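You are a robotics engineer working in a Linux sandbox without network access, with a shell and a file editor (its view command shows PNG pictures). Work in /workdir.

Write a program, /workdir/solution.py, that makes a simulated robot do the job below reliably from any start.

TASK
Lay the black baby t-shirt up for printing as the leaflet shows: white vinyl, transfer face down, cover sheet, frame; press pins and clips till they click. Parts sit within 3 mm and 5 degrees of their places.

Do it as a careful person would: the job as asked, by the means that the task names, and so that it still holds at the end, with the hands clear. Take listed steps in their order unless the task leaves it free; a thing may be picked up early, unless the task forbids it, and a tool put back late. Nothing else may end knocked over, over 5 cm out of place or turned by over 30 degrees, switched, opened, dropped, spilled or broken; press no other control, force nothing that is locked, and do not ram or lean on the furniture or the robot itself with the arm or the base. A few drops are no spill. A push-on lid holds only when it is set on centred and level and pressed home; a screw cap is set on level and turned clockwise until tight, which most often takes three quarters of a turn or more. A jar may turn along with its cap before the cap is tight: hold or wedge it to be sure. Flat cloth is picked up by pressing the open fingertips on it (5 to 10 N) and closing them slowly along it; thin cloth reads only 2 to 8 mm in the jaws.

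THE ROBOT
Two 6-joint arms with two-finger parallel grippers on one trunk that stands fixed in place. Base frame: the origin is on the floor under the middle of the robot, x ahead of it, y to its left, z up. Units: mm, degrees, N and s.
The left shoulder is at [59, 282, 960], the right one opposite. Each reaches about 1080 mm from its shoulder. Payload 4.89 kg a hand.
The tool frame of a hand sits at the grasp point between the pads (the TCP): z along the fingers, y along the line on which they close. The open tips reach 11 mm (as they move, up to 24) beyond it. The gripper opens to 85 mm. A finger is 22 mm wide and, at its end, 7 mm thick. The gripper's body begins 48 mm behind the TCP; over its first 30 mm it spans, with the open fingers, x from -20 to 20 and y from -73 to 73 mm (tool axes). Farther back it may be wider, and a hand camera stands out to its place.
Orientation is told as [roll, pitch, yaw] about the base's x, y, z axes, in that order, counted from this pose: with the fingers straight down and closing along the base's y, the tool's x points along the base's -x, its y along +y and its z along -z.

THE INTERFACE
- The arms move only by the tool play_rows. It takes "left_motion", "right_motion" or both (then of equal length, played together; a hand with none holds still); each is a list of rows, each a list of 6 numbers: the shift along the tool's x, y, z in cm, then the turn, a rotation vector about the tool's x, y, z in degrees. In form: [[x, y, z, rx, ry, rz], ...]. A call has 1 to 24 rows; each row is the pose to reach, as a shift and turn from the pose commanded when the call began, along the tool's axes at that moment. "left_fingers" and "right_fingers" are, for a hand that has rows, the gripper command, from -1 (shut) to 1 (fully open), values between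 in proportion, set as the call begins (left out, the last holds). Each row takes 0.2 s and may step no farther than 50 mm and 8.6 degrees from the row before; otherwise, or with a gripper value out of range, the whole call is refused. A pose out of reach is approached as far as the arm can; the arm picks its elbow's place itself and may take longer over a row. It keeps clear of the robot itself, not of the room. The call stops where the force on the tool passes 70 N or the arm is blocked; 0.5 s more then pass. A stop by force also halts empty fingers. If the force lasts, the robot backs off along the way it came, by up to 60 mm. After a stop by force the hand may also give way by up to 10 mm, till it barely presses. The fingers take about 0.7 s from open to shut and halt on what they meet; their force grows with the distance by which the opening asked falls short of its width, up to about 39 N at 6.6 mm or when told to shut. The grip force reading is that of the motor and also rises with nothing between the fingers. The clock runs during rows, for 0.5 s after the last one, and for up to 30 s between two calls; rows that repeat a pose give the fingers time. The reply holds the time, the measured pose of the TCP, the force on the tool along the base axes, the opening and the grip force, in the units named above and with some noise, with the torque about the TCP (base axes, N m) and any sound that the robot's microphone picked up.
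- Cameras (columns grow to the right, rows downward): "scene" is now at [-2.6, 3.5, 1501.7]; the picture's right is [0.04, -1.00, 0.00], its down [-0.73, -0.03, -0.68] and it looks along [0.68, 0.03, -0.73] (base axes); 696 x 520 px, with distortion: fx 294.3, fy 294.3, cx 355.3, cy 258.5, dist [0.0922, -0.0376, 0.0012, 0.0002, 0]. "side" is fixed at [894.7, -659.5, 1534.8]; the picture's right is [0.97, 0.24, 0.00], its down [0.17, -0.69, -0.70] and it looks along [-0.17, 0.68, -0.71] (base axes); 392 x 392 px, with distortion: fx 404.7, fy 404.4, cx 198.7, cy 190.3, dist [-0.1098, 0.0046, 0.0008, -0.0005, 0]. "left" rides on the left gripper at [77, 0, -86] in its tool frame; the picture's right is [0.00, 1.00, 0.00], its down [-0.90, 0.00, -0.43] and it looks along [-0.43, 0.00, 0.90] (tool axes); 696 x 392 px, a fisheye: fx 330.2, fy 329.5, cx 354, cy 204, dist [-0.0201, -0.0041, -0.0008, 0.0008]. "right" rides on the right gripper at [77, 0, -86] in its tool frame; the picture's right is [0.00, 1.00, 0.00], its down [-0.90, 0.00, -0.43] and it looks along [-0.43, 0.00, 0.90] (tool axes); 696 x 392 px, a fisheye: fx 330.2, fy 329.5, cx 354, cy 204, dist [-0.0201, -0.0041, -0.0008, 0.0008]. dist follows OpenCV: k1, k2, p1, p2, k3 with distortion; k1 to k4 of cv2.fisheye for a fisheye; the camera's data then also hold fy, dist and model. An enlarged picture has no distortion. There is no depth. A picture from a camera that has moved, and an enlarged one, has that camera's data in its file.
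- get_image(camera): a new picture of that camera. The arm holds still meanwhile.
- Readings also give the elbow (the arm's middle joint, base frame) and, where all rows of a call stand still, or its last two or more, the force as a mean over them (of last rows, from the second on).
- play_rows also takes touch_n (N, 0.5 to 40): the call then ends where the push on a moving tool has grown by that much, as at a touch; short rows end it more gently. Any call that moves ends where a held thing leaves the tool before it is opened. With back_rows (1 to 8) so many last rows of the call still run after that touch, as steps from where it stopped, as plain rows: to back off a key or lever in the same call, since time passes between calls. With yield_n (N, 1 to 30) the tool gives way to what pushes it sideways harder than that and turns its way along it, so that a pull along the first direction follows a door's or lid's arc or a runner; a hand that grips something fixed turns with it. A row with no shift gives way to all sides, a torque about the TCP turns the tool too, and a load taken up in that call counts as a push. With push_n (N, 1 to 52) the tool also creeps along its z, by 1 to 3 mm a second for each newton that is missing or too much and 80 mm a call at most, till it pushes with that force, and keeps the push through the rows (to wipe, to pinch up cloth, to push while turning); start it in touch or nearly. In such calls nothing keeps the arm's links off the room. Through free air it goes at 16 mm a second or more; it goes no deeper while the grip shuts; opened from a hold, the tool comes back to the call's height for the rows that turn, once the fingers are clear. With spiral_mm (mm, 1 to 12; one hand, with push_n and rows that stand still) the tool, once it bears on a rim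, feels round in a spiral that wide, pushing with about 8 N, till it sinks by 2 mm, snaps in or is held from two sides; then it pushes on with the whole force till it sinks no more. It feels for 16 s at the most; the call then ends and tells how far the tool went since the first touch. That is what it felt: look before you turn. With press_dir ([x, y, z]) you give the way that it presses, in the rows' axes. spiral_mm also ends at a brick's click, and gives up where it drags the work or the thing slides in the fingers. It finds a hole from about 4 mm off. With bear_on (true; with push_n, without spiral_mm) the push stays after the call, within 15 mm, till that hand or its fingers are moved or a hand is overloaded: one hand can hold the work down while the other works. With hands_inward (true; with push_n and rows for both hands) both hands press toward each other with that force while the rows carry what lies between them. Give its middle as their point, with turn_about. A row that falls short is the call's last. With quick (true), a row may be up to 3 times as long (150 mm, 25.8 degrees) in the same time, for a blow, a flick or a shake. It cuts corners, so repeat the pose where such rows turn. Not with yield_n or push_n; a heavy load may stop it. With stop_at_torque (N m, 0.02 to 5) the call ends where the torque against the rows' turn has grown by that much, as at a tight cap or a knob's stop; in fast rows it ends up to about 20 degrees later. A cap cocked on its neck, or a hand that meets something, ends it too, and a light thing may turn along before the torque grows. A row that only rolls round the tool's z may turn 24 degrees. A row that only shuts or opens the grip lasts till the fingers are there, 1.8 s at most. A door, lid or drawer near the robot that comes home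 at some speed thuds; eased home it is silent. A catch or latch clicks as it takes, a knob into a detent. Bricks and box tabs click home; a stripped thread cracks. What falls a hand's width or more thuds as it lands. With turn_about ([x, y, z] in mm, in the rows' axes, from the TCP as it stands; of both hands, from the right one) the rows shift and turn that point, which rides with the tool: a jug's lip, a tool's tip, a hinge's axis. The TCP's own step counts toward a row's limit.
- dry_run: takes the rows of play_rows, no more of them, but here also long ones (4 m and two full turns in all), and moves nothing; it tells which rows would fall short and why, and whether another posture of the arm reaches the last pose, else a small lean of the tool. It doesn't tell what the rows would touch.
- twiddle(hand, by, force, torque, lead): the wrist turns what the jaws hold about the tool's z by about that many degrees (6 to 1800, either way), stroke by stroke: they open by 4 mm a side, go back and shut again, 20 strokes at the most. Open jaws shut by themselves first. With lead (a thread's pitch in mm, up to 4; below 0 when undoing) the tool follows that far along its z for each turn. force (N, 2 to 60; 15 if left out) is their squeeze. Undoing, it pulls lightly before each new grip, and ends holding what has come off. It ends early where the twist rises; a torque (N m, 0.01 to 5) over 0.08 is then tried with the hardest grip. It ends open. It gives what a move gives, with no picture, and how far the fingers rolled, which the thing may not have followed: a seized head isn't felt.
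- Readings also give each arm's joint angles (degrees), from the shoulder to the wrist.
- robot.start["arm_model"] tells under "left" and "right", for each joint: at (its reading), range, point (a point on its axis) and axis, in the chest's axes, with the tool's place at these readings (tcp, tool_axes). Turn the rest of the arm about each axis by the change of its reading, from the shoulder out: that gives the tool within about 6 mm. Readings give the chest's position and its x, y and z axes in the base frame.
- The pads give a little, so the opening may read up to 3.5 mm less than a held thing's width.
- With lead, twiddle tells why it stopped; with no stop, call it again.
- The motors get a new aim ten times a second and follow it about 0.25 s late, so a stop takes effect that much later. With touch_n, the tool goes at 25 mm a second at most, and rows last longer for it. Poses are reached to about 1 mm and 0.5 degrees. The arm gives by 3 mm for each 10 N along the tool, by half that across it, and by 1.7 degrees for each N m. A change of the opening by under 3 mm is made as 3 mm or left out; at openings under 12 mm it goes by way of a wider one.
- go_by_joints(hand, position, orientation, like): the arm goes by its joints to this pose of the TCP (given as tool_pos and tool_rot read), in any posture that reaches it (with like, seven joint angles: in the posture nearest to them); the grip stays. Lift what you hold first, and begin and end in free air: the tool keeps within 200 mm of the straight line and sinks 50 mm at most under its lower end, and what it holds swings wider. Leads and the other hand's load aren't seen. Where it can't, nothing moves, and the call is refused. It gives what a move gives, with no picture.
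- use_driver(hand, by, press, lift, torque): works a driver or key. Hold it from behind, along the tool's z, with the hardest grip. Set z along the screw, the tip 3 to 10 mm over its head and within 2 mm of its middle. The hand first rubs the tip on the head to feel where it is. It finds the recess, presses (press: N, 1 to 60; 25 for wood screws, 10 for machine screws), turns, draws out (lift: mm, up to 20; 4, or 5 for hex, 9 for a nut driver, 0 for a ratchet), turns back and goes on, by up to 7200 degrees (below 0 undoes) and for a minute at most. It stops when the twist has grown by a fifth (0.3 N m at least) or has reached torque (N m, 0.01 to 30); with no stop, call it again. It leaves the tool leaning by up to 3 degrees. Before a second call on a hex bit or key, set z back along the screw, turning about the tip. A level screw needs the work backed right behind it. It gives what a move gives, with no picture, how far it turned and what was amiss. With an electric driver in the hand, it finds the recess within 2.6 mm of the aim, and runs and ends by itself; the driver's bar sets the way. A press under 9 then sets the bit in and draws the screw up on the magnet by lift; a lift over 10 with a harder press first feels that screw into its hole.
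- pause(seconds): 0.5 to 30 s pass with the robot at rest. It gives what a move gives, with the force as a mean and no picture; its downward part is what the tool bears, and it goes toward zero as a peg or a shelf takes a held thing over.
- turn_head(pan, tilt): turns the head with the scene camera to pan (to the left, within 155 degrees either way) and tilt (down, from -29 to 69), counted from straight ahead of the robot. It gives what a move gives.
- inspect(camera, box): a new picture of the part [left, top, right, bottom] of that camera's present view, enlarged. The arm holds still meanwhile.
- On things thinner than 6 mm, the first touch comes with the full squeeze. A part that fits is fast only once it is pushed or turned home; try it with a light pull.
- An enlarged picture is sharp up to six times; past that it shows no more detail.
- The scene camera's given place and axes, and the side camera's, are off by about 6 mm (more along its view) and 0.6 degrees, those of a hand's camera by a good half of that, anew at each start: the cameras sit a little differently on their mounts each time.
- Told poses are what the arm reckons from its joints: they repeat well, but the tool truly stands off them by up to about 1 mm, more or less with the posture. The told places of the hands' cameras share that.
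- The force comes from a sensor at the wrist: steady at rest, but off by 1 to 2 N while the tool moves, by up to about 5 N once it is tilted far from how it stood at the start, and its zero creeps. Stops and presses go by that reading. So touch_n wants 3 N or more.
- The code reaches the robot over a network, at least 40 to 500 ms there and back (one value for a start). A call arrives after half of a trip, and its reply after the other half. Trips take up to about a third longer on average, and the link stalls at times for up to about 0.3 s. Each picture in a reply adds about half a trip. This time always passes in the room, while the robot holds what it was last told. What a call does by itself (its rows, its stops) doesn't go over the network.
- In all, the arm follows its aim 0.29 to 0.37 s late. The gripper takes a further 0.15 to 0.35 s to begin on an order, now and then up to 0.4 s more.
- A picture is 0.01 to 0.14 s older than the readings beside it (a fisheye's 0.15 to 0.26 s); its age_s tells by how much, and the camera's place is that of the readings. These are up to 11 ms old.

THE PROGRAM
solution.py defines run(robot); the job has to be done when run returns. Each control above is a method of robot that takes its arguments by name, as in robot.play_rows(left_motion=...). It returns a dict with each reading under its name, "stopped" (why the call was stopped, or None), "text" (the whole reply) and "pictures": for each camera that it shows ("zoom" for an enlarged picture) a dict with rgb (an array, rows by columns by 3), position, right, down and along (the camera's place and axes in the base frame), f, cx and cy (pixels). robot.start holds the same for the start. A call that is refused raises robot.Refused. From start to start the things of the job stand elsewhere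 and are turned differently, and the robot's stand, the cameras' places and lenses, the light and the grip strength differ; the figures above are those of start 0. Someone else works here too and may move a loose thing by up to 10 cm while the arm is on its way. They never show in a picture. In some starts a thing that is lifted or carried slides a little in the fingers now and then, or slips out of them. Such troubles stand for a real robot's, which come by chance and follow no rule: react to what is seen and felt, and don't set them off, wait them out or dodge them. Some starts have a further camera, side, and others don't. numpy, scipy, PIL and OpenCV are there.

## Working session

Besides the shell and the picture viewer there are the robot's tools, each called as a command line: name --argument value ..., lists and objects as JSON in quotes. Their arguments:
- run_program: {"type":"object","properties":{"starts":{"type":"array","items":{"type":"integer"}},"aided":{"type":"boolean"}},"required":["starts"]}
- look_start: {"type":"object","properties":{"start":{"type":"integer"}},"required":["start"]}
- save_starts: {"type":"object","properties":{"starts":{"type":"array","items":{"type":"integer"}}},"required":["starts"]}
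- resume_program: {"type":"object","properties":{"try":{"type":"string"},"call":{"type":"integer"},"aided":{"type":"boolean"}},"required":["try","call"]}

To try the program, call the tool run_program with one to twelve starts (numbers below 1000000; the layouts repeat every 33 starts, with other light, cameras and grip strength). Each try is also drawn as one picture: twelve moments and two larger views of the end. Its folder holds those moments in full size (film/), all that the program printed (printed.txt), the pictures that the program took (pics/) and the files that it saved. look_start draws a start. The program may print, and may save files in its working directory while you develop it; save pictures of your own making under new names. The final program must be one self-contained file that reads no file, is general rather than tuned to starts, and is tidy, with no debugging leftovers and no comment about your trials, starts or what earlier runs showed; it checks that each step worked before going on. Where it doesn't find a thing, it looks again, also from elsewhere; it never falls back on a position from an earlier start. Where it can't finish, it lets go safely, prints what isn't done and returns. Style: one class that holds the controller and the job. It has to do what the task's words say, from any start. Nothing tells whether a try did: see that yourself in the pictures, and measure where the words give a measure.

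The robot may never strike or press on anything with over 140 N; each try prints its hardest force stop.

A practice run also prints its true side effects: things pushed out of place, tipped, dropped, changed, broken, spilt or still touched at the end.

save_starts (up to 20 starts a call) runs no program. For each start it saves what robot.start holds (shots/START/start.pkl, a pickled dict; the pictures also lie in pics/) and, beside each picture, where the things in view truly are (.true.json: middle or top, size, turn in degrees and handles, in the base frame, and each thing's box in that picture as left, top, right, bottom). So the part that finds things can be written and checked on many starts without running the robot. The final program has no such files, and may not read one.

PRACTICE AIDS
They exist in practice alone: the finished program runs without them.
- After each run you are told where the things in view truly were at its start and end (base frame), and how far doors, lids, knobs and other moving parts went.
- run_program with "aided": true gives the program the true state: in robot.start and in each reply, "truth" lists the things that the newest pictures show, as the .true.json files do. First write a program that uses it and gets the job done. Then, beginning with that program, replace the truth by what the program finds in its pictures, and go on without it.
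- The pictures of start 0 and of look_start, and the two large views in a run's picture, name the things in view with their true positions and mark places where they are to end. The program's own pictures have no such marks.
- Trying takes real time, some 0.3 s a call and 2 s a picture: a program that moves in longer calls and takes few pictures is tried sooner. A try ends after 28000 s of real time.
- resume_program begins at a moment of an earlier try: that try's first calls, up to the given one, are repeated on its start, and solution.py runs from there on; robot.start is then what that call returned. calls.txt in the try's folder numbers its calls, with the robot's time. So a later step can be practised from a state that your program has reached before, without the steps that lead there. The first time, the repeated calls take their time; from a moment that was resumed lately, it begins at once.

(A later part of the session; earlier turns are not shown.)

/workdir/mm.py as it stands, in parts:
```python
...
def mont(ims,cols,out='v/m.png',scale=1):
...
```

```bash
cd /workdir && cat src/20_body.py src/30_move.py
```

```text
    # ------------------------------------------------------------------ the robot's body and the room

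    def arm(self, hand, poses):
        """For tool poses: spare stretch, wrist roll, wrist bend and balls (x, y, z, r) along the links."""
        side = self.SIDE[hand]
        base = np.array([60.0, 420.0 * side, 960.0])
        along = poses[:, :3, 2]
        wrist = poses[:, :3, 3] - self.WRIST_TO_TCP * along
        to_wrist = wrist - base
        spread = np.maximum(np.hypot(to_wrist[:, 0], to_wrist[:, 1]), self.WRIST_ASIDE)
        pan = np.arctan2(to_wrist[:, 1], to_wrist[:, 0]) + side * np.arcsin(self.WRIST_ASIDE / spread)
        out = np.stack([np.cos(pan), np.sin(pan), 0 * pan], 1)
        across = np.cross([0, 0, 1.0], out)
        ahead = np.cross(along, across)
        bend = np.linalg.norm(ahead, axis=1)
        ahead /= np.maximum(bend, 1e-9)[:, None]
        knuckle = wrist - self.WRIST_AHEAD * ahead
        far, high = np.sum((knuckle - base) * out, 1), knuckle[:, 2] - base[2]
        stretch = np.hypot(far, high)
        cosine = (self.UPPER_ARM ** 2 + stretch ** 2 - self.FOREARM ** 2) / (2 * self.UPPER_ARM * stretch)
        rise = np.arctan2(high, far) + np.arccos(np.clip(cosine, -1, 1))
        upper = self.UPPER_ARM * (np.cos(rise)[:, None] * out + np.sin(rise)[:, None] * [0, 0, 1])
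        inward = -side * across
        links = [(base + 138 * inward + 0.5 * upper, base + 138 * inward + upper, 3, 58),
                 (base + 138 * inward + upper, base - 10 * inward + upper, 3, 62),
                 (base + 7 * inward + upper, knuckle - 127 * inward, 11, 42),
                 (knuckle - 147 * inward, knuckle, 5, 43),
                 (knuckle, wrist + 10 * ahead, 4, 42),
                 (wrist - 20 * along, wrist + 90 * along, 5, 41)]
        balls = np.stack([np.c_[a + (b - a) * share, np.full(len(a), radius)]
                          for a, b, count, radius in links for share in np.linspace(0, 1, count)], 1)
        roll = np.degrees(np.arctan2(-np.sum(poses[:, :3, 1] * ahead, 1), -np.sum(poses[:, :3, 0] * ahead, 1)))
        return self.STRETCH_LIMIT - stretch, roll, bend, balls

    def reach(self, hand, poses):
        """Spare stretch at each pose; below 0 where the arm can't take it."""
        spare, roll, bend, _ = self.arm(hand, np.asarray(poses))
        return np.where((np.abs(roll) > self.ROLL_LIMIT) | (bend < 0.4) | (spare > 560), -100.0, spare)

    @classmethod
    def gripper(cls, opening):
        """Balls (x, y, z, r) that fill the gripper, in the tool frame."""
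        half, tip = opening / 2, cls.tip_reach(opening)
        crank = np.array([57 + 5 * opening / 85, -65 - 24 * opening / 85])
        balls = []
        for s in (-1, 1):
            balls += [(x, s * (half + y), tip - 1, 1) for x in (-10, 0, 10) for y in (1, 6.5)]
            balls += [(x, s * (half + 3.8), tip - z, 3.8) for x in (-7.4, 0, 7.4) for z in range(4, 38, 5)]
            balls += [(x, s * (half + 8), tip - z, 4.5) for x in (-4, 4) for z in range(11, 40, 7)]
            balls += [(x, s * (half + y), tip - z, 8) for x in (-7, 7) for y, z in ((8, 44), (17, 48))]
            for share in np.linspace(0, 1, 5):
                y, z = np.array([half + 25.5, tip - 51]) * (1 - share) + crank * share
                balls += [(x, s * y, z, 8.5) for x in (-8, 8)]
                y, z = np.array([half + 7.5, tip - 54]) * (1 - share) + np.array([13, -72]) * share
                balls += [(x, s * y, z, 7.5) for x in (-12.5, 0, 12.5)]
            balls += [(0, s * 20, -72, 23), (0, s * 45, -78, 12)]
        balls += [(0, 0, z, 39) for z in (-98, -116, -134)]
        balls += [(81, 0, -94, 22), (58, 0, -108, 9)]
        balls += [(-40, y, z, 15) for y in (-6, 6) for z in (-80, -98)]
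        return np.array(balls, float)

    @staticmethod
    def solids(pose, boxes, rounding=0.0):
        """Rows of (turn 9, middle 3, half size 3, rounding in plan) for boxes given in a pose's frame."""
        boxes = np.asarray(boxes, float).reshape(-1, 3, 2)
        middles = boxes.mean(2) @ pose[:3, :3].T + pose[:3, 3]
        turns = np.tile(pose[:3, :3].ravel(), (len(boxes), 1))
        return np.c_[turns, middles, np.ptp(boxes, axis=2) / 2, np.full(len(boxes), rounding)]

    @classmethod
    def rod(cls, pose, x, y, radius, bottom, top):
        return cls.solids(pose, [(x - radius, x + radius, y - radius, y + radius, bottom, top)], radius)

    @staticmethod
    def gaps(balls, solids):
        """Distance from each ball (any leading shape) to the nearest solid."""
        flat = balls.reshape(-1, 4)
        nearest = np.full(len(flat), 200.0)
        low, high = flat[:, :3].min(0) - 100, flat[:, :3].max(0) + 100
        for row in solids:
            turn, middle, half, rounding = row[:9].reshape(3, 3), row[9:12], row[12:15], row[15]
            extent = np.abs(turn) @ half
            if np.any(middle + extent < low) or np.any(middle - extent > high):
                continue
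            q = np.abs((flat[:, :3] - middle) @ turn) - half
            qx, qy = q[:, 0] + rounding, q[:, 1] + rounding
            plan = np.hypot(np.maximum(qx, 0), np.maximum(qy, 0)) + np.minimum(np.maximum(qx, qy), 0) - rounding
            gap = np.hypot(np.maximum(plan, 0), np.maximum(q[:, 2], 0)) + np.minimum(np.maximum(plan, q[:, 2]), 0)
            nearest = np.minimum(nearest, gap - flat[:, 3])
        return nearest.reshape(balls.shape[:-1])

    @staticmethod
    def carried(poses, balls):
        """Balls given in the tool frame, at each of the poses."""
        points = np.einsum("nij,kj->nki", poses[:, :3, :3], balls[:, :3]) + poses[:, None, :3, 3]
        return np.dstack([points, np.tile(balls[:, 3], (len(poses), 1))])

    def set_table(self, table):
        """Places the furniture round the work table."""
        self.table = table
        leaf = self.LEAFLET
        foot = table @ self.pose((leaf["foot"], 0, 0), (0, leaf["lean"], 0))
        self.furniture = np.vstack([self.solids(table, self.CUPBOARD + self.NEIGHBOURS),
                                    self.solids(foot, [(0, 150, *leaf["y"], 0, leaf["length"])])])

    @staticmethod
    def kind(name):
        return name.split()[0]

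    def shape(self, name, pose):
        """The solids of one thing. A pin's or clip's frame has z along it, from its lower end."""
        kind = self.kind(name)
        if kind == "pin":
            return np.vstack([self.rod(pose, 0, 0, 4, 0, self.PIN_LENGTH),
                              self.rod(pose, 0, 0, 6.5, self.PIN_STUB, self.PIN_STUB + 5)])
        if kind == "clip":
            return self.rod(pose, 0, 0, self.CLIP_RADIUS, 0, self.CLIP_HEIGHT)
        if kind == "block":
            return self.solids(pose, [self.BLOCK])
        if kind == "platen":
            return np.vstack([self.solids(pose, [(*self.PLATEN, -self.PLATEN_HEIGHT, 0)])]
                             + [self.rod(pose, x, y, 4.5, 0, self.POST_TOP) for x, y in self.POSTS])
        part = self.FLAT[kind]
        heights = [part["body"]] + [part["thick"]] * 3
        rows = [self.solids(pose, [(*plate, 0, top) for plate, top in zip(part["plates"], heights)])]
        for x, y, turn, width, gauge, top in part["tabs"]:
            rows.append(self.solids(pose @ self.level(x, y, 0, turn),
                                    [(-width / 2, width / 2, -gauge / 2, gauge / 2, 0, top)]))
        return np.vstack(rows)

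    def clutter(self, *without):
        """The solids of everything on the table but the named things."""
        rows = [self.shape(name, pose) for name, pose in self.things.items() if name not in without]
        return np.vstack(rows + [np.zeros((0, 16))])

    def filling(self, name, step=7.0):
        """Small balls over the faces of a thing, in its own frame."""
        balls = []
        for row in self.shape(name, np.eye(4)):
            half, rounding = row[12:15], row[15]
            inner = half - [rounding, rounding, min(rounding, half[2])]
            grid = np.meshgrid(*[np.linspace(-h, h, int(np.ceil(2 * h / step)) + 1) for h in inner])
            points = np.stack(grid, -1).reshape(-1, 3) @ row[:9].reshape(3, 3).T + row[9:12]
            balls.append(np.c_[points, np.full(len(points), rounding)])
        return np.vstack(balls)

    def room(self, hand, poses, opening, clutter=None, load=None):
        """Least gap at each pose between arm, gripper or load and the room; below 0 if out of reach."""
        poses = np.asarray(poses)
        result = np.where(self.reach(hand, poses) < 0, -100.0, 100.0)
        able = result > 0
        if self.furniture is None or not able.any():
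            return result
        hand_balls = self.gripper(opening)
        balls = self.carried(poses[able], hand_balls if load is None else np.vstack([hand_balls, load]))
        links = self.arm(hand, poses[able])[3]
        top = self.table[2, 3]
        bulky = np.flatnonzero(hand_balls[:, 3] > 5)
        least = [self.gaps(balls, self.furniture).min(1) - 2,
                 self.gaps(links, self.furniture).min(1) - 6,
                 (links[..., 2] - links[..., 3]).min(1) - top - 70,
                 (balls[:, bulky, 2] - balls[:, bulky, 3]).min(1) - top - 4]
        if clutter is not None:
            least.append(self.gaps(balls, clutter).min(1))
        result[able] = np.min(least, axis=0)
        return result

    # ------------------------------------------------------------------ moving

    def tool(self, hand):
        """The measured pose of a hand."""
        result = np.eye(4)
        result[:3, :3] = Rotation.from_euler("xyz", self.state[hand + "_tool_rot"], degrees=True).as_matrix()
        result[:3, 3] = self.state[hand + "_tool_pos"]
        return result @ self.DOWN

    def opening(self, hand):
        return max(self.state[hand + "_width"], 0.0)

    def force(self, hand):
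        return np.array(self.state[hand + "_wrist_force"])

    def note(self, reply):
        self.state.update(reply)
        self.heard += " " + reply["text"]
        return reply

    def rows(self, hand, poses, opening=None, **options):
        """One call through these poses; returns why it stopped, if it did."""
        back = np.linalg.inv(self.tool(hand))
        rows = [(self.twist(back @ pose) * [0.1, 0.1, 0.1, 1, 1, 1]).tolist() for pose in poses]
        options[hand + "_motion"] = rows
        if opening is not None:
            options[hand + "_fingers"] = float(np.clip(opening / 42.5 - 1, -1, 1))
        return self.note(self.robot.play_rows(**options))["stopped"]

    def set_fingers(self, hand, opening):
        self.rows(hand, [self.tool(hand)], opening)
        return self.opening(hand)

    def follow(self, hand, path, opening=None):
        """Runs along a finely stepped path, easing in and out; returns why it stopped, if it did."""
        pieces = np.array_split(np.asarray(path), int(np.ceil(len(path) / 36)))
        for piece in pieces:
            count = len(piece)
            picks = sorted({0, count - 1, max(count - 2, 0), *range(0, count, 2)})
            stopped = self.rows(hand, [piece[i] for i in picks] + [piece[-1]] * 2, opening)
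            opening = None
            if stopped:
                return stopped
        return None

    def line(self, hand, goal, opening=None, step=12.0):
        return self.follow(hand, self.blend(self.tool(hand), goal, step=step), opening)

    def settle(self, hand, goal, within=0.5):
        """Comes to a nearby pose and corrects what the joints' friction leaves over."""
        for _ in range(4):
            error = self.twist(np.linalg.inv(self.tool(hand)) @ goal)
            aside = np.linalg.norm((goal[:3, 3] - self.tool(hand)[:3, 3]) * [1, 1, 0.5])
            if aside < within and np.linalg.norm(error[3:]) < 0.7 * within:
                return None
            stopped = self.line(hand, goal, step=6.0)
            if stopped:
                return stopped
            within *= 1.2
        return None

    def feel(self, hand, goal, force=4.0, step=1.5):
        """Creeps toward a pose till something is touched; returns why it stopped, if it did."""
        path = self.blend(self.tool(hand), goal, step=step)
        for piece in np.array_split(path, int(np.ceil(len(path) / 22))):
            stopped = self.rows(hand, list(piece) + [piece[-1]], touch_n=force)
            if stopped:
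                return stopped
        return None

    def load(self):
        """Balls that fill the held thing, in the tool frame."""
        if self.held is None:
            return None
        balls = self.filling(self.held["name"], 25.0)
        return np.c_[self.apply(self.held["pose"], balls[:, :3]), balls[:, 3]]

    def route(self, hand, start, goal, opening, load=None, without=()):
        """A free path between two poses that are clear of the table's things, or None."""
        clutter = self.clutter(*without)
        ends = self.room(hand, [start, goal], opening, clutter, load)
        if ends[1] < 0:
            return None
        need = min(6.0, ends[1] - 1.5, ends[0] - 1.5)

        def placed(position, turned):
            result = turned.copy()
            result[:3, 3] = position
            return result

        here, there = start[:3, 3], goal[:3, 3]
        high = max(here[2], there[2])
        middle = (here + there) / 2
        centre = middle if self.table is None else self.apply(self.table, (-130, 40 * self.SIDE[hand], 0))
        hubs = [(*middle[:2], high), (*centre[:2], high), (*centre[:2], high + 70),
                (*((centre + middle) / 2)[:2], high + 30), (600, 200 * self.SIDE[hand], 1040)]
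        plans = [[], [placed(there, start)], [placed(here, goal)]]
        plans += [[placed(hub, start), placed(hub, goal)] for hub in hubs]
        for hub in hubs[1:]:
            upright = [self.tool_pose(hub, self.yaw_of(pose @ self.DOWN)) for pose in (start, goal)]
            plans += [[placed(hub, upright[0]), placed(hub, upright[1])]] if load is None else []
        for stops, long_way in itertools.product(plans, (False, True)):
            poses = [start, *stops, goal]
            turns = [abs((self.yaw_of(b @ self.DOWN) - self.yaw_of(a @ self.DOWN) + 180) % 360 - 180)
                     for a, b in zip(poses, poses[1:])]
            path = np.concatenate([self.blend(a, b, long_way and i == np.argmax(turns))
                                   for i, (a, b) in enumerate(zip(poses, poses[1:]))])
            spare, roll, _, _ = self.arm(hand, path)
            if np.abs(np.diff(np.r_[self.arm(hand, start[None])[1], roll])).max() > 90 or spare.min() < -3:
                continue
            gap = self.room(hand, path, opening, clutter, load)
            astray = np.cumprod(gap <= -100).astype(bool) & (ends[0] <= -100)
            if np.all((gap >= max(need, -20)) | astray):
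                return path
        return None

    def travel(self, hand, goal, opening=None):
        """Takes a hand through free air to a pose, with the other out of its way."""
        other = self.HANDS[1 - self.HANDS.index(hand)]
        if goal[0, 3] > 480:
            self.park(other)
        mine = self.held if self.held and self.held["hand"] == hand else None
        wide = max(self.opening(hand), opening or 0.0)
        for _ in range(3):
            path = self.route(hand, self.tool(hand), goal, wide, self.load() if mine else None,
                              (mine["name"],) if mine else ())
            if path is None:
                raise RuntimeError(f"no free way for the {hand} hand")
            stopped = self.follow(hand, path, opening)
            if stopped and mine:
                return stopped
            if np.linalg.norm(self.tool(hand)[:3, 3] - goal[:3, 3]) < 4:
                return None
        raise RuntimeError(f"the {hand} hand does not get to its place")

    def park(self, hand):
        rest = self.tool_pose((420, 400 * self.SIDE[hand], 1040), 0)
        if np.linalg.norm(self.tool(hand)[:3, 3] - rest[:3, 3]) > 20:
            self.travel(hand, rest)
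```

```bash
cd /workdir && cat src/40_see.py
```

```text
    # ------------------------------------------------------------------ pictures

    def picture(self, hand, points=None):
        """An enlarged picture from a hand's camera that takes in these points, or its whole view."""
        box = [0, 0, 696, 392]
        if points is not None:
            lens = self.robot.start["pictures"][hand]
            rays = self.apply(np.linalg.inv(self.tool(hand) @ self.LENS @ self.lens_error[hand]), points)
            aside = np.maximum(np.hypot(rays[:, 0], rays[:, 1]), 1e-6)
            pixels = rays[:, :2] * (lens["f"] * np.arctan2(aside, rays[:, 2]) / aside)[:, None]
            pixels += [lens["cx"], lens["cy"]]
            middle = np.clip((pixels.min(0) + pixels.max(0)) / 2, [60, 20], [636, 372])
            half = max(np.abs(pixels - middle).max(), 58)
            wide = min(half, 348)
            middle[0] = np.clip(middle[0], wide, 696 - wide)
            high = min(half, middle[1], 392 - middle[1])
            box = [int(v) for v in (*(middle - [wide, high]), *(middle + [wide, high]))]
        shot = self.robot.inspect(camera=hand, box=box)["pictures"]["zoom"]
        told = np.eye(4)
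        told[:3, :3] = Rotation.from_matrix(np.array([shot["right"], shot["down"], shot["along"]]).T).as_matrix()
        told[:3, 3] = self.tool(hand)[:3, 3]
        told[:3, 3] += told[:3, :3] @ self.LENS[:3, :3].T @ self.LENS[:3, 3]
        return dict(hand=hand, told=told, f=shot["f"], centre=np.array([shot["cx"], shot["cy"]]),
                    tones=self.tones(shot["rgb"]), tool=self.tool(hand), opening=self.opening(hand))

    @staticmethod
    def tones(rgb):
        logs = np.log(cv2.GaussianBlur(np.asarray(rgb, np.float32), (0, 0), 0.8) + 4)
        return np.dstack([logs[..., 0] - logs[..., 1], logs[..., 2] - logs[..., 1], logs.mean(2)])

    def camera(self, view):
        return view["told"] @ self.lens_error[view["hand"]]

    def project(self, view, points, camera=None):
        """Pixels and depths of points."""
        camera = self.camera(view) if camera is None else camera
        rays = (points - camera[:3, 3]) @ camera[:3, :3]
        depth = np.maximum(rays[..., 2], 1.0)
        return rays[..., :2] / depth[..., None] * view["f"] + view["centre"], depth

    def sample(self, view, points):
        """Tones at a 2-D array of points, and which of them the picture shows."""
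        pixels = self.project(view, points)[0].astype(np.float32)
        size = np.array(view["tones"].shape[1::-1])
        inside = np.all((pixels > 2) & (pixels < size - 3), axis=-1)
        pixels = np.clip(pixels, -9, 2000)
        tones = cv2.remap(view["tones"], pixels[..., 0], pixels[..., 1], cv2.INTER_LINEAR)
        if "fingers" not in view:
            view["fingers"] = self.finger_mask(view)
        hidden = cv2.remap(view["fingers"], pixels[..., 0], pixels[..., 1], cv2.INTER_NEAREST)
        return tones, inside & (hidden == 0)

    def finger_mask(self, view):
        """Where the hand's own gripper covers the picture."""
        mask = np.zeros(view["tones"].shape[:2], np.uint8)
        balls = self.gripper(view["opening"])
        balls = balls[(balls[:, 0] < 50) & (balls[:, 2] > -100)]
        camera = self.camera(view)
        ring = np.linspace(0, 2 * np.pi, 12, endpoint=False)
        for centre, radius in zip(self.apply(view["tool"], balls[:, :3]), balls[:, 3] + 1.8):
            ray = (centre - camera[:3, 3]) / np.linalg.norm(centre - camera[:3, 3])
            first = np.cross(ray, camera[:3, 0])
            first /= np.linalg.norm(first)
            rim = centre + radius * (np.outer(np.cos(ring), first) + np.outer(np.sin(ring), np.cross(ray, first)))
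            cv2.fillConvexPoly(mask, np.clip(self.project(view, rim)[0], -9000, 9000).astype(np.int32), 1)
        return mask

    @staticmethod
    def screened(eye, points, solids):
        """Which points lie behind one of the solids, seen from the eye."""
        result = np.zeros(points.shape[:-1], bool)
        for row in solids:
            turn, half = row[:9].reshape(3, 3), row[12:15]
            start = (eye - row[9:12]) @ turn
            way = (points - eye) @ turn + 1e-9
            near, far = (-half - start) / way, (half - start) / way
            enter, leave = np.minimum(near, far).max(-1), np.maximum(near, far).min(-1)
            result |= (enter < leave) & (enter < 0.995) & (leave > 0)
        return result

    def plan_view(self, views, middle, half, step, screens=()):
        """The pictures redrawn from above on a level plane: points, tones and what is seen."""
        xs, ys = (np.arange(-int(h / step), int(h / step) + 1) * step for h in np.broadcast_to(half, 2))
        grid = np.dstack([*np.meshgrid(xs, ys), np.zeros((len(ys), len(xs)))]) + middle
        tones = np.zeros(grid.shape, np.float32)
        best = np.zeros(grid.shape[:2])
        for view in views:
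            colours, seen = self.sample(view, grid)
            eye = self.camera(view)[:3, 3]
            seen &= ~self.screened(eye, grid, screens)
            worth = seen * view["f"] / np.linalg.norm(grid - eye, axis=2) ** 3
            better = worth > best
            tones[better] = (colours - self.wood_tone(view))[better]
            best = np.maximum(best, worth)
        return grid, tones, best > 0

    def wood_tone(self, view):
        """The table's tone in a picture, which stands for its light and colour cast."""
        if "wood" not in view:
            tones = view["tones"][::6, ::6].reshape(-1, 3)
            tone = np.array(self.wood.get(view["hand"], (0.25, -0.42, 4.8)))
            for width in (0.1, 0.05, 0.05) if view["hand"] in self.wood else (0.2, 0.12, 0.08, 0.05):
                near = np.linalg.norm(tones[:, :2] - tone[:2], axis=1) < width
                if near.mean() > 0.03:
                    tone = np.r_[np.median(tones[near, :2], axis=0), np.percentile(tones[near, 2], 60)]
            view["wood"] = tone
        return view["wood"]

    def coloured(self, tones, *names):
        """Where the nearest of the known colours is one of those named."""
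        known = np.array(list(self.COLOURS.values()), np.float32)
        distance = np.sum(((tones[..., None, :] - known) * np.float32([1, 1, 0.35])) ** 2, axis=-1)
        return np.isin(distance.argmin(-1), [list(self.COLOURS).index(name) for name in names])

    def match(self, grid, evidence, patches, yaws):
        """The level pose at which patches (weight, box), drawn in turn, agree best with the evidence."""
        step = grid[0, 1, 0] - grid[0, 0, 0]
        corners = [np.array([(x0, y0), (x1, y0), (x1, y1), (x0, y1)], float) for _, (x0, x1, y0, y1) in patches]
        pad = int(np.linalg.norm(np.vstack(corners), axis=1).max() / step) + 2
        padded = np.pad(evidence.astype(np.float32), pad)
        best = (-np.inf, None)
        for yaw in yaws:
            stencil = np.zeros((2 * pad + 1, 2 * pad + 1), np.float32)
            turn = self.level(0, 0, 0, yaw)[:2, :2]
            for (weight, _), points in zip(patches, corners):
                cv2.fillConvexPoly(stencil, np.round((points @ turn.T / step + pad) * 16).astype(np.int32),
                                   weight, shift=4)
            _, score, _, (column, row) = cv2.minMaxLoc(cv2.matchTemplate(padded, stencil, cv2.TM_CCORR))
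            score /= np.abs(stencil).sum()
            if score > best[0]:
                best = (score, self.level(*grid[row, column], yaw))
        return best

    @staticmethod
    def edges(plates=(), holes=(), bottom=0.0, top=0.0, step=2.5):
        """Points (x, y, z low, z high, outward x, outward y) on the outline of joined plates and holes."""
        points = []
        for x0, x1, y0, y1 in plates:
            xs = np.linspace(x0 + 1.2, x1 - 1.2, int((x1 - x0) / step) + 1)
            ys = np.linspace(y0 + 1.2, y1 - 1.2, int((y1 - y0) / step) + 1)
            points += [(x, y, 0, out) for x in xs for y, out in ((y0, -1), (y1, 1))]
            points += [(x, y, out, 0) for y in ys for x, out in ((x0, -1), (x1, 1))]
        points = [(x, y, nx, ny) for x, y, nx, ny in points
                  if not any(x0 < x + nx < x1 and y0 < y + ny < y1 for x0, x1, y0, y1 in plates)]
        ring = np.linspace(0, 2 * np.pi, 20, endpoint=False)
        points += [(x + r * np.cos(a), y + r * np.sin(a), -np.cos(a), -np.sin(a)) for x, y, r in holes for a in ring]
        return np.array([(x, y, bottom, top, nx, ny) for x, y, nx, ny in points], float)

    def outline(self, name):
        """The edges by which a thing's pose is measured."""
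        if name == "platen":
            return np.vstack([self.edges([self.PLATEN], bottom=-12.0, step=4.0),
                              self.edges(holes=[(x, y, 4.7) for x, y in self.PIN_HOLES])])
        part = self.FLAT[name]
        return self.edges(part["plates"], part["holes"], top=part["thick"])

    def trace(self, view, pose, edges, window, screens):
        """Seeks each edge point along its normal: own points, pixels found, their normals and strengths."""
        eye = self.camera(view)[:3, 3]
        own_eye = self.apply(np.linalg.inv(pose), eye)
        facing = np.sum((own_eye[:2] - edges[:, :2]) * edges[:, 4:6], axis=1) > 0
        own = np.c_[edges[:, :2], np.where(facing, edges[:, 2], edges[:, 3])]
        points = self.apply(pose, own)
        outward = edges[:, 4:6] @ pose[:3, :2].T
        along = np.cross(pose[:3, 2], outward)
        pixel = np.median(np.linalg.norm(points - eye, axis=1)) / view["f"]
        step = max(0.6 * pixel, window / 30)
        offsets = np.arange(-int(window / step) - 3, int(window / step) + 4) * step
        strip = points[:, None] + offsets[None, :, None] * outward[:, None]
        samples = [self.sample(view, strip + side * along[:, None]) for side in (-0.5, 0, 0.5)]
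        tones = np.mean([tones for tones, _ in samples], axis=0) * [1, 1, 0.5]
        seen = samples[1][1].all(1) & ~self.screened(eye, points, screens)
        slope = np.linalg.norm(tones[:, 3:] + tones[:, 2:-1] - tones[:, 1:-2] - tones[:, :-3], axis=2) / 2
        places = offsets[1:-2] + step / 2
        peak = (slope[:, 1:-1] >= slope[:, :-2]) & (slope[:, 1:-1] >= slope[:, 2:])
        worth = peak * np.sqrt(slope[:, 1:-1]) * np.exp(-0.7 * (places[1:-1] / window) ** 2)
        index, each = worth.argmax(1) + 1, np.arange(len(own))
        before, strength, after = slope[each, index - 1], slope[each, index], slope[each, index + 1]
        fine = np.clip(0.5 * (after - before) / np.maximum(2 * strength - before - after, 1e-6), -0.5, 0.5)
        found = points + (places[index] + fine * step)[:, None] * outward
        pixels = self.project(view, found)[0]
        tangent = self.project(view, found + along)[0] - pixels
        normals = tangent[:, ::-1] * [1, -1] / np.maximum(np.linalg.norm(tangent, axis=1), 1e-9)[:, None]
        strength = np.clip((strength - 0.02) / 0.04, 0, 1) * peak.any(1)
        return own[seen], pixels[seen], normals[seen], strength[seen]

    def fit(self, views, edges, pose, doubt, windows=(5, 3, 1.5, 1), screens=(), calibrate=False):
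        """Fits edges to pictures, from a pose with this doubt about each of its six freedoms.

        Returns the pose and the share of the edges in view that lie where it puts them. With
        calibrate, the error of the camera's mount is fitted too.
        """
        hand = views[0]["hand"]
        doubt = np.r_[doubt, [4, 4, 5, 0.4, 0.4, 0.4] if calibrate else []]
        first, change = pose, np.zeros(len(doubt))
        if calibrate:
            change[6:] = self.twist(self.lens_error[hand])
        share = 0.0
        for window in windows:
            traces = [self.trace(view, pose, edges, window, screens) for view in views]
            strength = np.concatenate([trace[3] for trace in traces])
            if strength.sum() < 12:
                return pose, 0.0

            def misfit(values):
                placed, errors = first @ self.pose(values[:3], values[3:6]), []
                for view, (own, pixels, normals, _) in zip(views, traces):
                    camera = view["told"] @ self.pose(values[6:9], values[9:]) if calibrate else None
                    at, depth = self.project(view, self.apply(placed, own), camera)
                    errors.append(np.sum((at - pixels) * normals, axis=1) * depth / view["f"])
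                return np.concatenate(errors)

            errors = misfit(change)
            slopes = np.stack([(misfit(change + 0.01 * unit) - errors) / 0.01 for unit in np.eye(len(doubt))], 1)
            move = np.zeros(len(doubt))
            for scale in np.geomspace(window / 2, max(window / 8, 0.2), 8):
                weight = strength / (1 + ((errors + slopes @ move) / scale) ** 2) ** 2
                normal = slopes.T @ (slopes * weight[:, None]) + np.diag(doubt ** -2.0)
                move = np.linalg.solve(normal, -slopes.T @ (weight * errors) - change / doubt ** 2)
            change += move
            pose = first @ self.pose(change[:3], change[3:6])
            if calibrate:
                self.lens_error[hand] = self.pose(change[6:9], change[9:])
            pixel = max(np.linalg.norm(self.camera(v)[:3, 3] - pose[:3, 3]) / v["f"] for v in views)
            share = float(np.mean((np.abs(misfit(change)) < max(0.5, 0.8 * pixel)) & (strength > 0.3)))
        return pose, share
```

```bash
cd /workdir && cat src/50_find.py devlib.py d1.py off.py mm.py
```

```text
    # ------------------------------------------------------------------ finding the workplace

    def viewpoints(self, hand, points, distances, asides=((-14, 0), (2, 0)), leans=(-25, -10, 5, 20), rolls=(0,)):
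        """Free tool poses whose camera faces the points, and the share of the points that each sees."""
        target = points.mean(0)
        heading = np.degrees(np.arctan2(target[1] - 420 * self.SIDE[hand], target[0] - 60))
        poses = []
        for yaw, lean, roll, distance, (down, right) in itertools.product(
                range(-90, 91, 30), leans, rolls, distances, asides):
            pose = self.tool_pose((0, 0, 0), heading + yaw, lean, roll)
            camera = pose @ self.LENS
            ray = camera[:3, :3] @ np.r_[np.tan(np.radians([right, down])), 1]
            poses.append(self.shifted(pose, target - distance * ray / np.linalg.norm(ray) - camera[:3, 3]))
        poses = np.array(poses)
        poses = poses[poses[:, 2, 3] > self.table[2, 3] + 115]
        poses = poses[self.room(hand, poses, 85.0) > 12]
        balls = self.gripper(85.0)
        balls = balls[(balls[:, 0] < 50) & (balls[:, 3] > 3)]
        centres = self.apply(np.linalg.inv(self.LENS), balls[:, :3])
        screens = np.vstack([self.furniture, self.shape("platen", self.things["platen"])[:1]])
        shares = []
        for camera in poses @ self.LENS:
            rays = self.apply(np.linalg.inv(camera), points)
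            rays /= np.linalg.norm(rays, axis=1, keepdims=True)
            covered = np.sum(centres ** 2, 1) - (rays @ centres.T) ** 2 < (balls[:, 3] + 3) ** 2
            inside = (rays[:, 2] > 0.66) & (rays[:, 1] > -0.62)
            shares.append(np.mean(inside & ~covered.any(1) & ~self.screened(camera[:3, 3], points, screens)))
        return poses, np.array(shares)

    def look(self, points, hands=HANDS, distance=260.0, unlike=()):
        """A picture of the points from as straight above as a hand gets, and not from near earlier ones."""
        options = []
        for hand in hands:
            poses, shares = self.viewpoints(hand, points, (distance, distance * 1.25))
            for pose, share in zip(poses, shares):
                eye = (pose @ self.LENS)[:3, 3]
                sight = eye - points.mean(0)
                slant = np.degrees(np.arctan2(np.hypot(*sight[:2]), sight[2]))
                way = self.twist(np.linalg.inv(self.tool(hand)) @ pose)
                cost = 150 * (1 - share) + slant + 0.1 * np.linalg.norm(sight)
                cost += 0.02 * np.linalg.norm(way[:3]) + 0.04 * np.linalg.norm(way[3:])
                cost += sum(max(0.0, 130 - np.linalg.norm(eye - view["told"][:3, 3])) for view in unlike)
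                options.append((cost, hand, pose))
        for _, hand, pose in sorted(options, key=lambda option: option[0])[:12]:
            if self.route(hand, self.tool(hand), pose, 85.0) is not None:
                self.travel(hand, pose, 85.0)
                return self.picture(hand, points)
        raise RuntimeError("found no place to look from")

    def patch(self, pose, box, count=5):
        """A grid of points over a box (x0, x1, y0, y1) in a pose's frame."""
        xs, ys = np.meshgrid(np.linspace(*box[:2], count), np.linspace(*box[2:], count))
        return self.apply(pose, np.c_[xs.ravel(), ys.ravel(), np.zeros(count ** 2)])

    @staticmethod
    def grown(box, by):
        return (box[0] - by, box[1] + by, box[2] - by, box[3] + by)

    def spot_workplace(self, view):
        """The rough poses of the platen and the table in a wide picture, or None."""
        top = self.TABLE_HEIGHT + self.PLATEN_HEIGHT
        view["wood"] = np.zeros(3)
        grid, tones, seen = self.plan_view([view], (800, 0, top), (400, 600), 4.0)
        red, blue, bright = tones.transpose(2, 0, 1)
        wooden = seen & (red > 0.1) & (red < 0.45) & (blue < -0.2)
        grey = seen & (np.abs(red - 0.05) < 0.15) & (np.abs(blue) < 0.17) & (bright < np.median(bright[wooden]))
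        score, platen = self.match(grid, 1.0 * grey - wooden, [(-1, self.grown(self.PLATEN, 28)), (1, self.PLATEN)],
                                   range(-135, -44, 3))
        if score < 0.65:
            return None
        own = self.apply(np.linalg.inv(platen), grid) - (0, 18, 0)
        around = wooden & (np.abs(own[..., :2]).max(2) < 190)
        view["wood"] = self.wood[view["hand"]] = np.median(tones[around], axis=0)
        platen = self.fit([view], self.outline("platen")[:-40], platen, [8, 8, 1, 0.1, 0.1, 4], (10, 7, 5))[0]
        return platen, self.spot_table([view], platen[:3, 3] * [1, 1, 0] + (80, 0, self.TABLE_HEIGHT))

    def spot_table(self, views, near):
        """The table's pose, from its front edge and the near ends of its two sides."""
        grid, tones, seen = self.plan_view(views, near, (450, 500), 3.0)
        wooden = (np.abs(tones[..., 0]) < 0.1) & (np.abs(tones[..., 1]) < 0.1)
        x, y = self.TABLE_HALF
        patches = [(-1, (-x - 18, -x + 190, -y - 18, y + 18)), (1, (-x, -x + 190, -y, y)),
                   (0, (-x + 18, -x + 200, -y + 18, y - 18))]
        return self.match(grid, seen * (2.0 * wooden - 1), patches, np.arange(-8, 8.1, 1))

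    def find_workplace(self):
        """Looks over the room from well above the furniture till the platen and its table are seen."""
        for hand in self.HANDS:
            self.line(hand, self.raised(self.tool(hand), max(0.0, 1050 - self.tool(hand)[2, 3])), 85.0)
        for hand, x, y in (("right", 620, -60), ("left", 620, 60), ("right", 560, -220), ("left", 560, 200)):
            self.travel(hand, self.tool_pose((x, y, 1010), 0, 8))
            found = self.spot_workplace(self.picture(hand))
            if found is not None and found[1][0] > 0.5:
                self.things["platen"] = found[0]
                self.set_table(found[1][1])
                return
        raise RuntimeError("the platen and its table were not found")

    def calibration_poses(self, hand, count=7):
        """Views of the platen that between them tell the most about the camera's mount."""
        corners = self.patch(self.things["platen"], self.grown(self.PLATEN, 6), 3)
        poses, shares = self.viewpoints(hand, corners, (215, 300), ((-14, 0), (-8, 18), (-8, -18)),
                                        (-28, -8, 12, 28), (-18, 0, 18))
        poses = poses[shares >= min(0.99, np.sort(shares)[-3 * count])]
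        slopes = []
        for camera in poses @ self.LENS:
            rays = self.apply(np.linalg.inv(camera), corners)
            rows = []
            for ray, corner in zip(rays, corners - corners.mean(0)):
                for aside in np.linalg.svd(ray[None])[2][1:]:
                    outer = camera[:3, :3] @ aside
                    rows.append(np.r_[outer, np.cross(corner, outer)[2] / 57.3, aside, np.cross(ray, aside) / 57.3])
            slopes.append(np.array(rows).T @ np.array(rows))
        known = np.diag(np.array([20, 20, 20, 5, 4, 4, 5, 0.4, 0.4, 0.4]) ** -2.0)
        chosen = []
        for _ in range(count):
            gains = np.linalg.slogdet(known + np.array(slopes))[1]
            gains[chosen] = -np.inf
            chosen.append(int(gains.argmax()))
            known = known + slopes[chosen[-1]]
        return sorted(poses[chosen], key=lambda pose: self.yaw_of(pose @ self.DOWN))

    def calibrate(self, hand):
        """Measures the platen as this arm reckons it, together with the error of its camera's mount."""
        rough = self.things["platen"]
        edges = self.outline("platen")
        views = []
        for pose in self.calibration_poses(hand):
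            if self.route(hand, self.tool(hand), pose, 85.0) is not None:
                self.travel(hand, pose, 85.0)
                views.append(self.picture(hand, self.patch(rough, self.grown(self.PLATEN, 18))))
        self.wood[hand] = np.median([self.wood_tone(view) for view in views], axis=0)
        rough = self.level(*rough[:3, 3], self.yaw_of(rough))
        platen, _ = self.fit(views, edges[:-40], rough, [15, 15, 4, 0.05, 0.05, 4], (14, 10, 7, 4), calibrate=True)
        fits = [self.fit(views, edges, self.level(*turned[:3, 3], self.yaw_of(turned)), [5, 5, 4, 0.05, 0.05, 2], (2,))
                for turned in (platen, platen @ self.level(0, self.PLATEN[2] + self.PLATEN[3], 0, 180))]
        platen = max(fits, key=lambda fit: fit[1])[0]
        platen, share = self.fit(views, edges, platen, [5, 5, 4, 0.05, 0.05, 2], (3, 2, 1.2, 1.2), calibrate=True)
        if share < 0.6 or len(views) < 4:
            return False
        self.platen[hand] = self.things["platen"] = self.level(*platen[:3, 3], self.yaw_of(platen))
        return True

    def survey(self, unlike=()):
        """Pictures of the whole table top."""
        regions = [("left", (-300, -20, 20, 349)), ("left", (-20, 260, 60, 349)), ("left", (-300, -120, -150, 150)),
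                   ("right", (-60, 166, -150, 150)), ("right", (-60, 166, -349, -60)), ("right", (-300, -20, -349, -20))]
        return [self.look(self.patch(self.table, box), (hand,), 310.0, unlike) for hand, box in regions]


import pickle, time, traceback
np.set_printoptions(suppress=True, precision=2, linewidth=170)
class Dev(LayUp):
    def __init__(self, robot):
        super().__init__(robot); self.log=[]; self.truth={}; self.ncall=0; self.t0=time.time()
        self.keep(robot.start)
    def keep(self, r):
        if r.get('truth'): self.truth=r['truth']
    def say(self,*a): print(f"[{self.ncall} t={self.state['time']:.0f}]",*a)
    def note(self, r):
        self.ncall+=1; self.keep(r)
        known=('time','left_','right_','chest','head pan','left joints','right joints')
        extra=[l for l in r['text'].split('\n') if not l.startswith(known)]
        super().note(r)
        if extra: self.say('   >>',' | '.join(extra)[:300])
        return r
    def picture(self, hand, points=None):
        box={}
        tones=LayUp.tones
        def grab(rgb): box['rgb']=rgb; return tones(rgb)
        self.tones=grab
        v=super().picture(hand, points); self.ncall+=1
        v['n']=self.ncall
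        self.log.append({**{k:x for k,x in v.items() if k!='tones'},'tag':[f.name for f in traceback.extract_stack()][-5:-1],'things':dict(self.things),'held':dict(self.held) if self.held else None})
        return v
    def dump(self):
        pickle.dump(dict(views=self.log,lens_error=self.lens_error,platen=self.platen,table=self.table,wood=self.wood,things=self.things,laid=self.laid),open('log.pkl','wb'))
    def show(self,T): return np.r_[T[:3,3],self.yaw_of(T),self.tilt_of(T)]
def run(robot):
    J=Dev(robot)
    try:
        J.find_workplace(); J.say('platen',J.show(J.things['platen']),'table',J.show(J.table))
        for h in ('right','left'):
            ok=J.calibrate(h); J.say(h,ok,J.show(J.things['platen']),J.twist(J.lens_error[h]))
            P=J.platen[h]; X=J.apply(P,(-20*J.SIDE[h],-30,0))
            J.travel(h,J.tool_pose(X+[0,0,70],0),0.); J.line(h,J.tool_pose(X+[0,0,6],0)); f0=J.force(h)
            J.picture(h,J.apply(J.tool(h),[[0,30,24],[0,-30,24],[11,0,-20]]))
            J.feel(h,J.tool_pose(X+[0,0,-6],0),4,1.)
            J.say('touch',(J.tool(h)[:3,3]-X)-[0,0,24.2],J.force(h)-f0)
            J.line(h,J.tool_pose(X+[0,0,100],0))
        J.survey()
    finally:
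        J.dump(); print('cpu',time.process_time(),'wall',time.time()-J.t0)
from core import *
import pickle
from mm import mont
class Fake:
    def __init__(s,start): s.start=start
def job(s=0): return LayUp(Fake(pickle.load(open(f'shots/{s}/start.pkl','rb'))))
def oldview(l,opening=85):
    P=l['pic']; told=np.eye(4); told[:3,:3]=Rotation.from_matrix(np.array([P['right'],P['down'],P['along']]).T).as_matrix(); told[:3,3]=P['position']
    T=np.eye(4); T[:3,3],T[:3,:3]=l['pose']
    return dict(hand=l['h'],told=told,f=P['f'],centre=np.array([P['cx'],P['cy']]),tones=LayUp.tones(P['rgb']),tool=T,opening=opening,rgb=P['rgb'])
def draw(J,v,pose,edges,window=1.5,screens=(),im=None):
    im=v['rgb'].copy() if im is None else im
    own,px,n,st=J.trace(v,pose,edges,window,screens); at,d=J.project(v,J.apply(pose,own))
    e=np.sum((at-px)*n,1)*d/v['f']
    for a,ee,s in zip(at,e,st): cv2.circle(im,tuple((a*16).astype(int)),16,(0,255,0) if abs(ee)<.5 and s>.3 else (255,0,255),-1,cv2.LINE_AA,4)
    return im
np.set_printoptions(suppress=True,precision=2,linewidth=150)
import sys,numpy as np,cv2
from PIL import Image
def mont(ims,cols,out='v/m.png',scale=1):
    ims=[np.array(Image.open(i).convert('RGB')) if isinstance(i,str) else i for i in ims]
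    ims=[np.dstack([i]*3) if i.ndim==2 else i for i in ims]
    if scale!=1: ims=[cv2.resize(i,None,fx=scale,fy=scale,interpolation=cv2.INTER_AREA if scale<1 else cv2.INTER_CUBIC) for i in ims]
    H=max(i.shape[0] for i in ims);W=max(i.shape[1] for i in ims)
    rows=(len(ims)+cols-1)//cols
    M=np.zeros((rows*H,cols*W,3),np.uint8)
    for k,i in enumerate(ims): M[k//cols*H:k//cols*H+i.shape[0],k%cols*W:k%cols*W+i.shape[1]]=i
    Image.fromarray(M).save(out)
if __name__=='__main__':
    mont(sys.argv[3:],int(sys.argv[1]),scale=float(sys.argv[2]))
```

run_program --starts '[0,3,7]'

```text
start 0: the program ran to its end; ended at 162 s after 69 calls; force stops 0; side effects: none; picture: runs/006_start0/film.png
truly, at the start (base frame, mm): silicone pad middle [731.0, 258.0, 732.0], turned -9.0 degrees; black baby t-shirt middle [980.0, 287.0, 735.0], turned -165.0 degrees; white vinyl sheet middle [789.0, -183.0, 729.0], turned -85.0 degrees; sunrise transfer card middle [930.0, -172.0, 729.0], turned -91.0 degrees; brown cover sheet middle [636.0, -187.0, 729.0], turned 79.0 degrees; hold-down frame middle [925.0, 63.0, 732.0], turned -90.0 degrees; register pin middle [636.0, 46.0, 726.0], turned 170.0 degrees; register pin middle [624.0, 153.0, 726.0], turned 83.0 degrees; push clip middle [774.0, -61.0, 729.0], turned 2.0 degrees; push clip middle [609.0, -1.0, 729.0], turned 150.0 degrees; push clip middle [594.0, 103.0, 729.0], turned -92.0 degrees; push clip middle [846.0, 104.0, 729.0], turned 1.0 degrees; pin block middle [600.0, 265.0, 727.0], turned -90.0 degrees; microfibre cloth middle [732.0, 602.0, 903.0], its own corners [[608.0, 472.0, 903.0], [852.0, 476.0, 904.0], [850.0, 723.0, 903.0], [607.0, 719.0, 904.0]], 100% lying open;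 sponge middle [910.0, 490.0, 916.0]
truly, at the end (base frame, mm): silicone pad middle [731.0, 258.0, 732.0], turned -9.0 degrees; black baby t-shirt middle [980.0, 287.0, 735.0], turned -165.0 degrees; white vinyl sheet middle [789.0, -183.0, 729.0], turned -85.0 degrees; sunrise transfer card middle [930.0, -172.0, 729.0], turned -91.0 degrees; brown cover sheet middle [636.0, -187.0, 729.0], turned 79.0 degrees; hold-down frame middle [925.0, 63.0, 732.0], turned -90.0 degrees; register pin middle [636.0, 46.0, 726.0], turned 170.0 degrees; register pin middle [624.0, 153.0, 726.0], turned 83.0 degrees; push clip middle [774.0, -61.0, 729.0], turned 2.0 degrees; push clip middle [609.0, -1.0, 729.0], turned 150.0 degrees; push clip middle [594.0, 103.0, 729.0], turned -92.0 degrees; push clip middle [846.0, 104.0, 729.0], turned 1.0 degrees; grooved post middle [850.0, -382.0, 802.0], turned -90.0 degrees; grooved post middle [912.0, -382.0, 802.0], turned -90.0 degrees; peg board middle [943.0, -382.0, 757.0], turned -90.0 degrees; grooved post middle [974.0, -382.0, 802.0], turned -90.0 degrees
truly, parts that move: small spray bottle trigger turns from 0 (shut) to 20 (open) degrees: -0 at the start, -0 to -0 on the way, -0 at the end
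[8 t=20] platen [735.03  48.07 735.19 -89.99   0.11] table [842.03  39.07 720.    -1.     0.  ]
[25 t=61] right True [731.94  50.3  742.73 -89.99   0.  ] [-1.41  0.75 -1.79 -0.13  0.4  -0.31]
[30 t=73]    >> stopped in row 10 (right hand): the force on the tool changed by as much as was asked; the commanded pose now lies on the row's line, as far along as the tool got
[30 t=73] touch [ 0.56  0.11 -0.03] [ 0.2 -0.1  0.3]
[49 t=115] left True [731.28  50.94 743.49 -90.     0.  ] [ 3.55  1.97 -7.64  0.48 -0.17  0.01]
[53 t=125]    >> stopped in row 12 (left hand): the force on the tool changed by as much as was asked; the commanded pose now lies on the row's line, as far along as the tool got
[53 t=125] touch [ 0.12  0.16 -0.99] [-0.4 -0.5 -0.5]
cpu 4.688562542 wall 126.94635105133057

start 3: the program crashed; ended at 43 s after 21 calls; force stops 0; side effects: none; picture: runs/006_start3/film.png
truly, at the start (base frame, mm): silicone pad middle [781.0, 348.0, 732.0], turned -94.0 degrees; black baby t-shirt middle [1004.0, 346.0, 735.0], turned -118.0 degrees; white vinyl sheet middle [835.0, -98.0, 729.0], turned -93.0 degrees; sunrise transfer card middle [980.0, -122.0, 729.0], turned -91.0 degrees; brown cover sheet middle [686.0, -118.0, 729.0], turned -94.0 degrees; hold-down frame middle [976.0, 108.0, 732.0], turned -84.0 degrees; register pin middle [798.0, 226.0, 726.0], turned 61.0 degrees; register pin middle [642.0, 249.0, 726.0], turned 171.0 degrees; push clip middle [688.0, 137.0, 729.0], turned 63.0 degrees; push clip middle [737.0, 212.0, 729.0], turned -144.0 degrees; push clip middle [692.0, 76.0, 729.0], turned 35.0 degrees; push clip middle [694.0, 216.0, 729.0], turned 13.0 degrees; pin block middle [650.0, 315.0, 727.0], turned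 -90.0 degrees; microfibre cloth middle [782.0, 652.0, 903.0], its own corners [[658.0, 522.0, 903.0], [902.0, 526.0, 904.0], [900.0, 773.0, 903.0], [657.0, 769.0, 904.0]], 100% lying open; grooved post middle [900.0, -332.0, 802.0], turned -90.0 degrees; sponge middle [960.0, 540.0, 916.0]
truly, at the end (base frame, mm): silicone pad middle [781.0, 348.0, 732.0], turned -94.0 degrees; black baby t-shirt middle [1004.0, 346.0, 735.0], turned -118.0 degrees; white vinyl sheet middle [835.0, -98.0, 729.0], turned -93.0 degrees; sunrise transfer card middle [980.0, -122.0, 729.0], turned -91.0 degrees; brown cover sheet middle [686.0, -118.0, 729.0], turned -94.0 degrees; hold-down frame middle [976.0, 108.0, 732.0], turned -84.0 degrees; register pin middle [798.0, 226.0, 726.0], turned 61.0 degrees; register pin middle [642.0, 249.0, 726.0], turned 171.0 degrees; push clip middle [688.0, 137.0, 729.0], turned 63.0 degrees; push clip middle [737.0, 212.0, 729.0], turned -144.0 degrees; push clip middle [692.0, 76.0, 729.0], turned 35.0 degrees; push clip middle [694.0, 216.0, 729.0], turned 13.0 degrees; thumb nut middle [870.0, -573.0, 746.0], turned -90.0 degrees; thumb nut middle [870.0, -525.0, 746.0], turned -90.0 degrees; mountain panel middle [899.0, -435.0, 795.0], turned -90.0 degrees; ring knob middle [927.0, -538.0, 761.0], turned -90.0 degrees
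[5 t=8] platen [ 683.59 -505.07  742.27  -89.99    0.  ] table [1108.59 -652.07  720.      1.      0.  ]
[21 t=43] right False [ 683.59 -505.07  742.27  -89.99    0.  ] [ 2.72 -5.25 -0.07  0.26 -0.14 -0.66]
cpu 2.357397168 wall 31.157134294509888
Traceback (most recent call last):
  File "solution.py", line 872, in run
    P=J.platen[h]; X=J.apply(P,(-20*J.SIDE[h],-30,0))
      ~~~~~~~~^^^
KeyError: 'right'

start 7: the program crashed; ended at 35 s after 14 calls; force stops 0; side effects: none; picture: runs/006_start7/film.png
truly, at the start (base frame, mm): silicone pad middle [784.0, 153.0, 732.0], turned -90.0 degrees; black baby t-shirt middle [1015.0, 206.0, 735.0], turned -43.0 degrees; white vinyl sheet middle [836.0, -289.0, 729.0], turned -87.0 degrees; sunrise transfer card middle [980.0, -272.0, 729.0], turned -91.0 degrees; brown cover sheet middle [693.0, -270.0, 729.0], turned -91.0 degrees; hold-down frame middle [957.0, -65.0, 732.0], turned 85.0 degrees; register pin middle [686.0, 28.0, 726.0], turned -43.0 degrees; register pin middle [629.0, -58.0, 726.0], turned -159.0 degrees; push clip middle [808.0, 255.0, 729.0], turned -62.0 degrees; push clip middle [654.0, 246.0, 729.0], turned 83.0 degrees; push clip middle [687.0, -22.0, 729.0], turned 63.0 degrees; push clip middle [600.0, -216.0, 729.0], turned 44.0 degrees; pin block middle [650.0, 165.0, 727.0], turned -90.0 degrees; microfibre cloth middle [782.0, 502.0, 903.0], its own corners [[658.0, 372.0, 903.0], [902.0, 376.0, 904.0], [900.0, 623.0, 903.0], [657.0, 619.0, 904.0]], 100% lying open
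truly, at the end (base frame, mm): silicone pad middle [784.0, 153.0, 732.0], turned -90.0 degrees; black baby t-shirt middle [1015.0, 206.0, 735.0], turned -43.0 degrees; white vinyl sheet middle [836.0, -289.0, 729.0], turned -87.0 degrees; sunrise transfer card middle [980.0, -272.0, 729.0], turned -91.0 degrees; brown cover sheet middle [693.0, -270.0, 729.0], turned -91.0 degrees; hold-down frame middle [957.0, -65.0, 732.0], turned 85.0 degrees; register pin middle [686.0, 28.0, 726.0], turned -43.0 degrees; register pin middle [629.0, -58.0, 726.0], turned -159.0 degrees; push clip middle [808.0, 255.0, 729.0], turned -62.0 degrees; push clip middle [654.0, 246.0, 729.0], turned 83.0 degrees; push clip middle [687.0, -22.0, 729.0], turned 63.0 degrees; push clip middle [600.0, -216.0, 729.0], turned 44.0 degrees; pin block middle [650.0, 165.0, 727.0], turned -90.0 degrees; microfibre cloth middle [782.0, 502.0, 903.0], its own corners [[658.0, 372.0, 903.0], [902.0, 376.0, 904.0], [900.0, 623.0, 903.0], [657.0, 619.0, 904.0]], 100% lying open
cpu 1.713541159 wall 23.62056827545166
Traceback (most recent call last):
  File "solution.py", line 869, in run
    J.find_workplace(); J.say('platen',J.show(J.things['platen']),'table',J.show(J.table))
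    ~~~~~~~~~~~~~~~~^^
  File "solution.py", line 784, in find_workplace
    raise RuntimeError("the platen and its table were not found")
RuntimeError: the platen and its table were not found
```

View /workdir/start0/pics/000_scene.png

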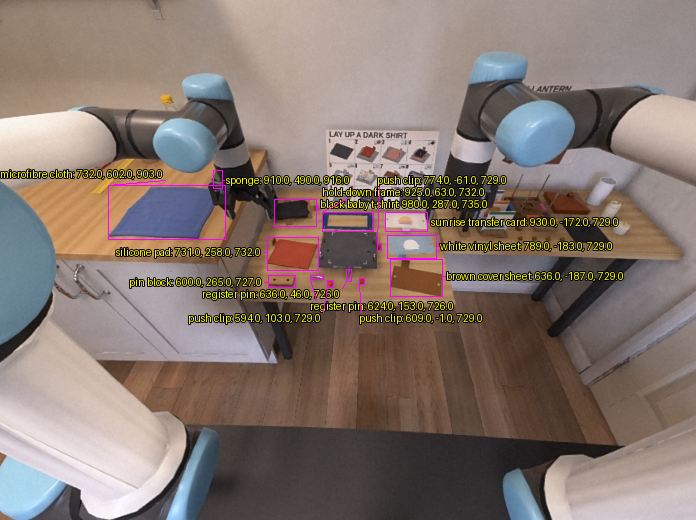

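```bash
cd /workdir && ls runs/006_start3 runs/006_start3/pics runs/006_start7/pics && python3 - <<'E'
from mm import mont
import glob
f3=sorted(glob.glob('runs/006_start3/pics/*zoom*.png'))[:1]
f7=sorted(glob.glob('runs/006_start7/pics/*zoom*.png'))[:2]
f0=sorted(glob.glob('runs/006_start0/pics/*zoom*.png'))[:1]
mont(f3+f7+f0,2)
E
```

```text
runs/006_start3:
calls.txt
film
film.png
log.pkl
pics
printed.txt
solution.py

runs/006_start3/pics:
000_left.json
000_left.png
000_right.json
000_right.png
000_scene.json
000_scene.png
000_side.json
000_side.png
006_zoom.json
006_zoom.png
010_zoom.json
010_zoom.png
013_zoom.json
013_zoom.png
015_zoom.json
015_zoom.png
019_zoom.json
019_zoom.png
022_zoom.json
022_zoom.png
024_zoom.json
024_zoom.png
027_zoom.json
027_zoom.png

runs/006_start7/pics:
000_left.json
000_left.png
000_right.json
000_right.png
000_scene.json
000_scene.png
000_side.json
000_side.png
006_zoom.json
006_zoom.png
010_zoom.json
010_zoom.png
014_zoom.json
014_zoom.png
018_zoom.json
018_zoom.png
```

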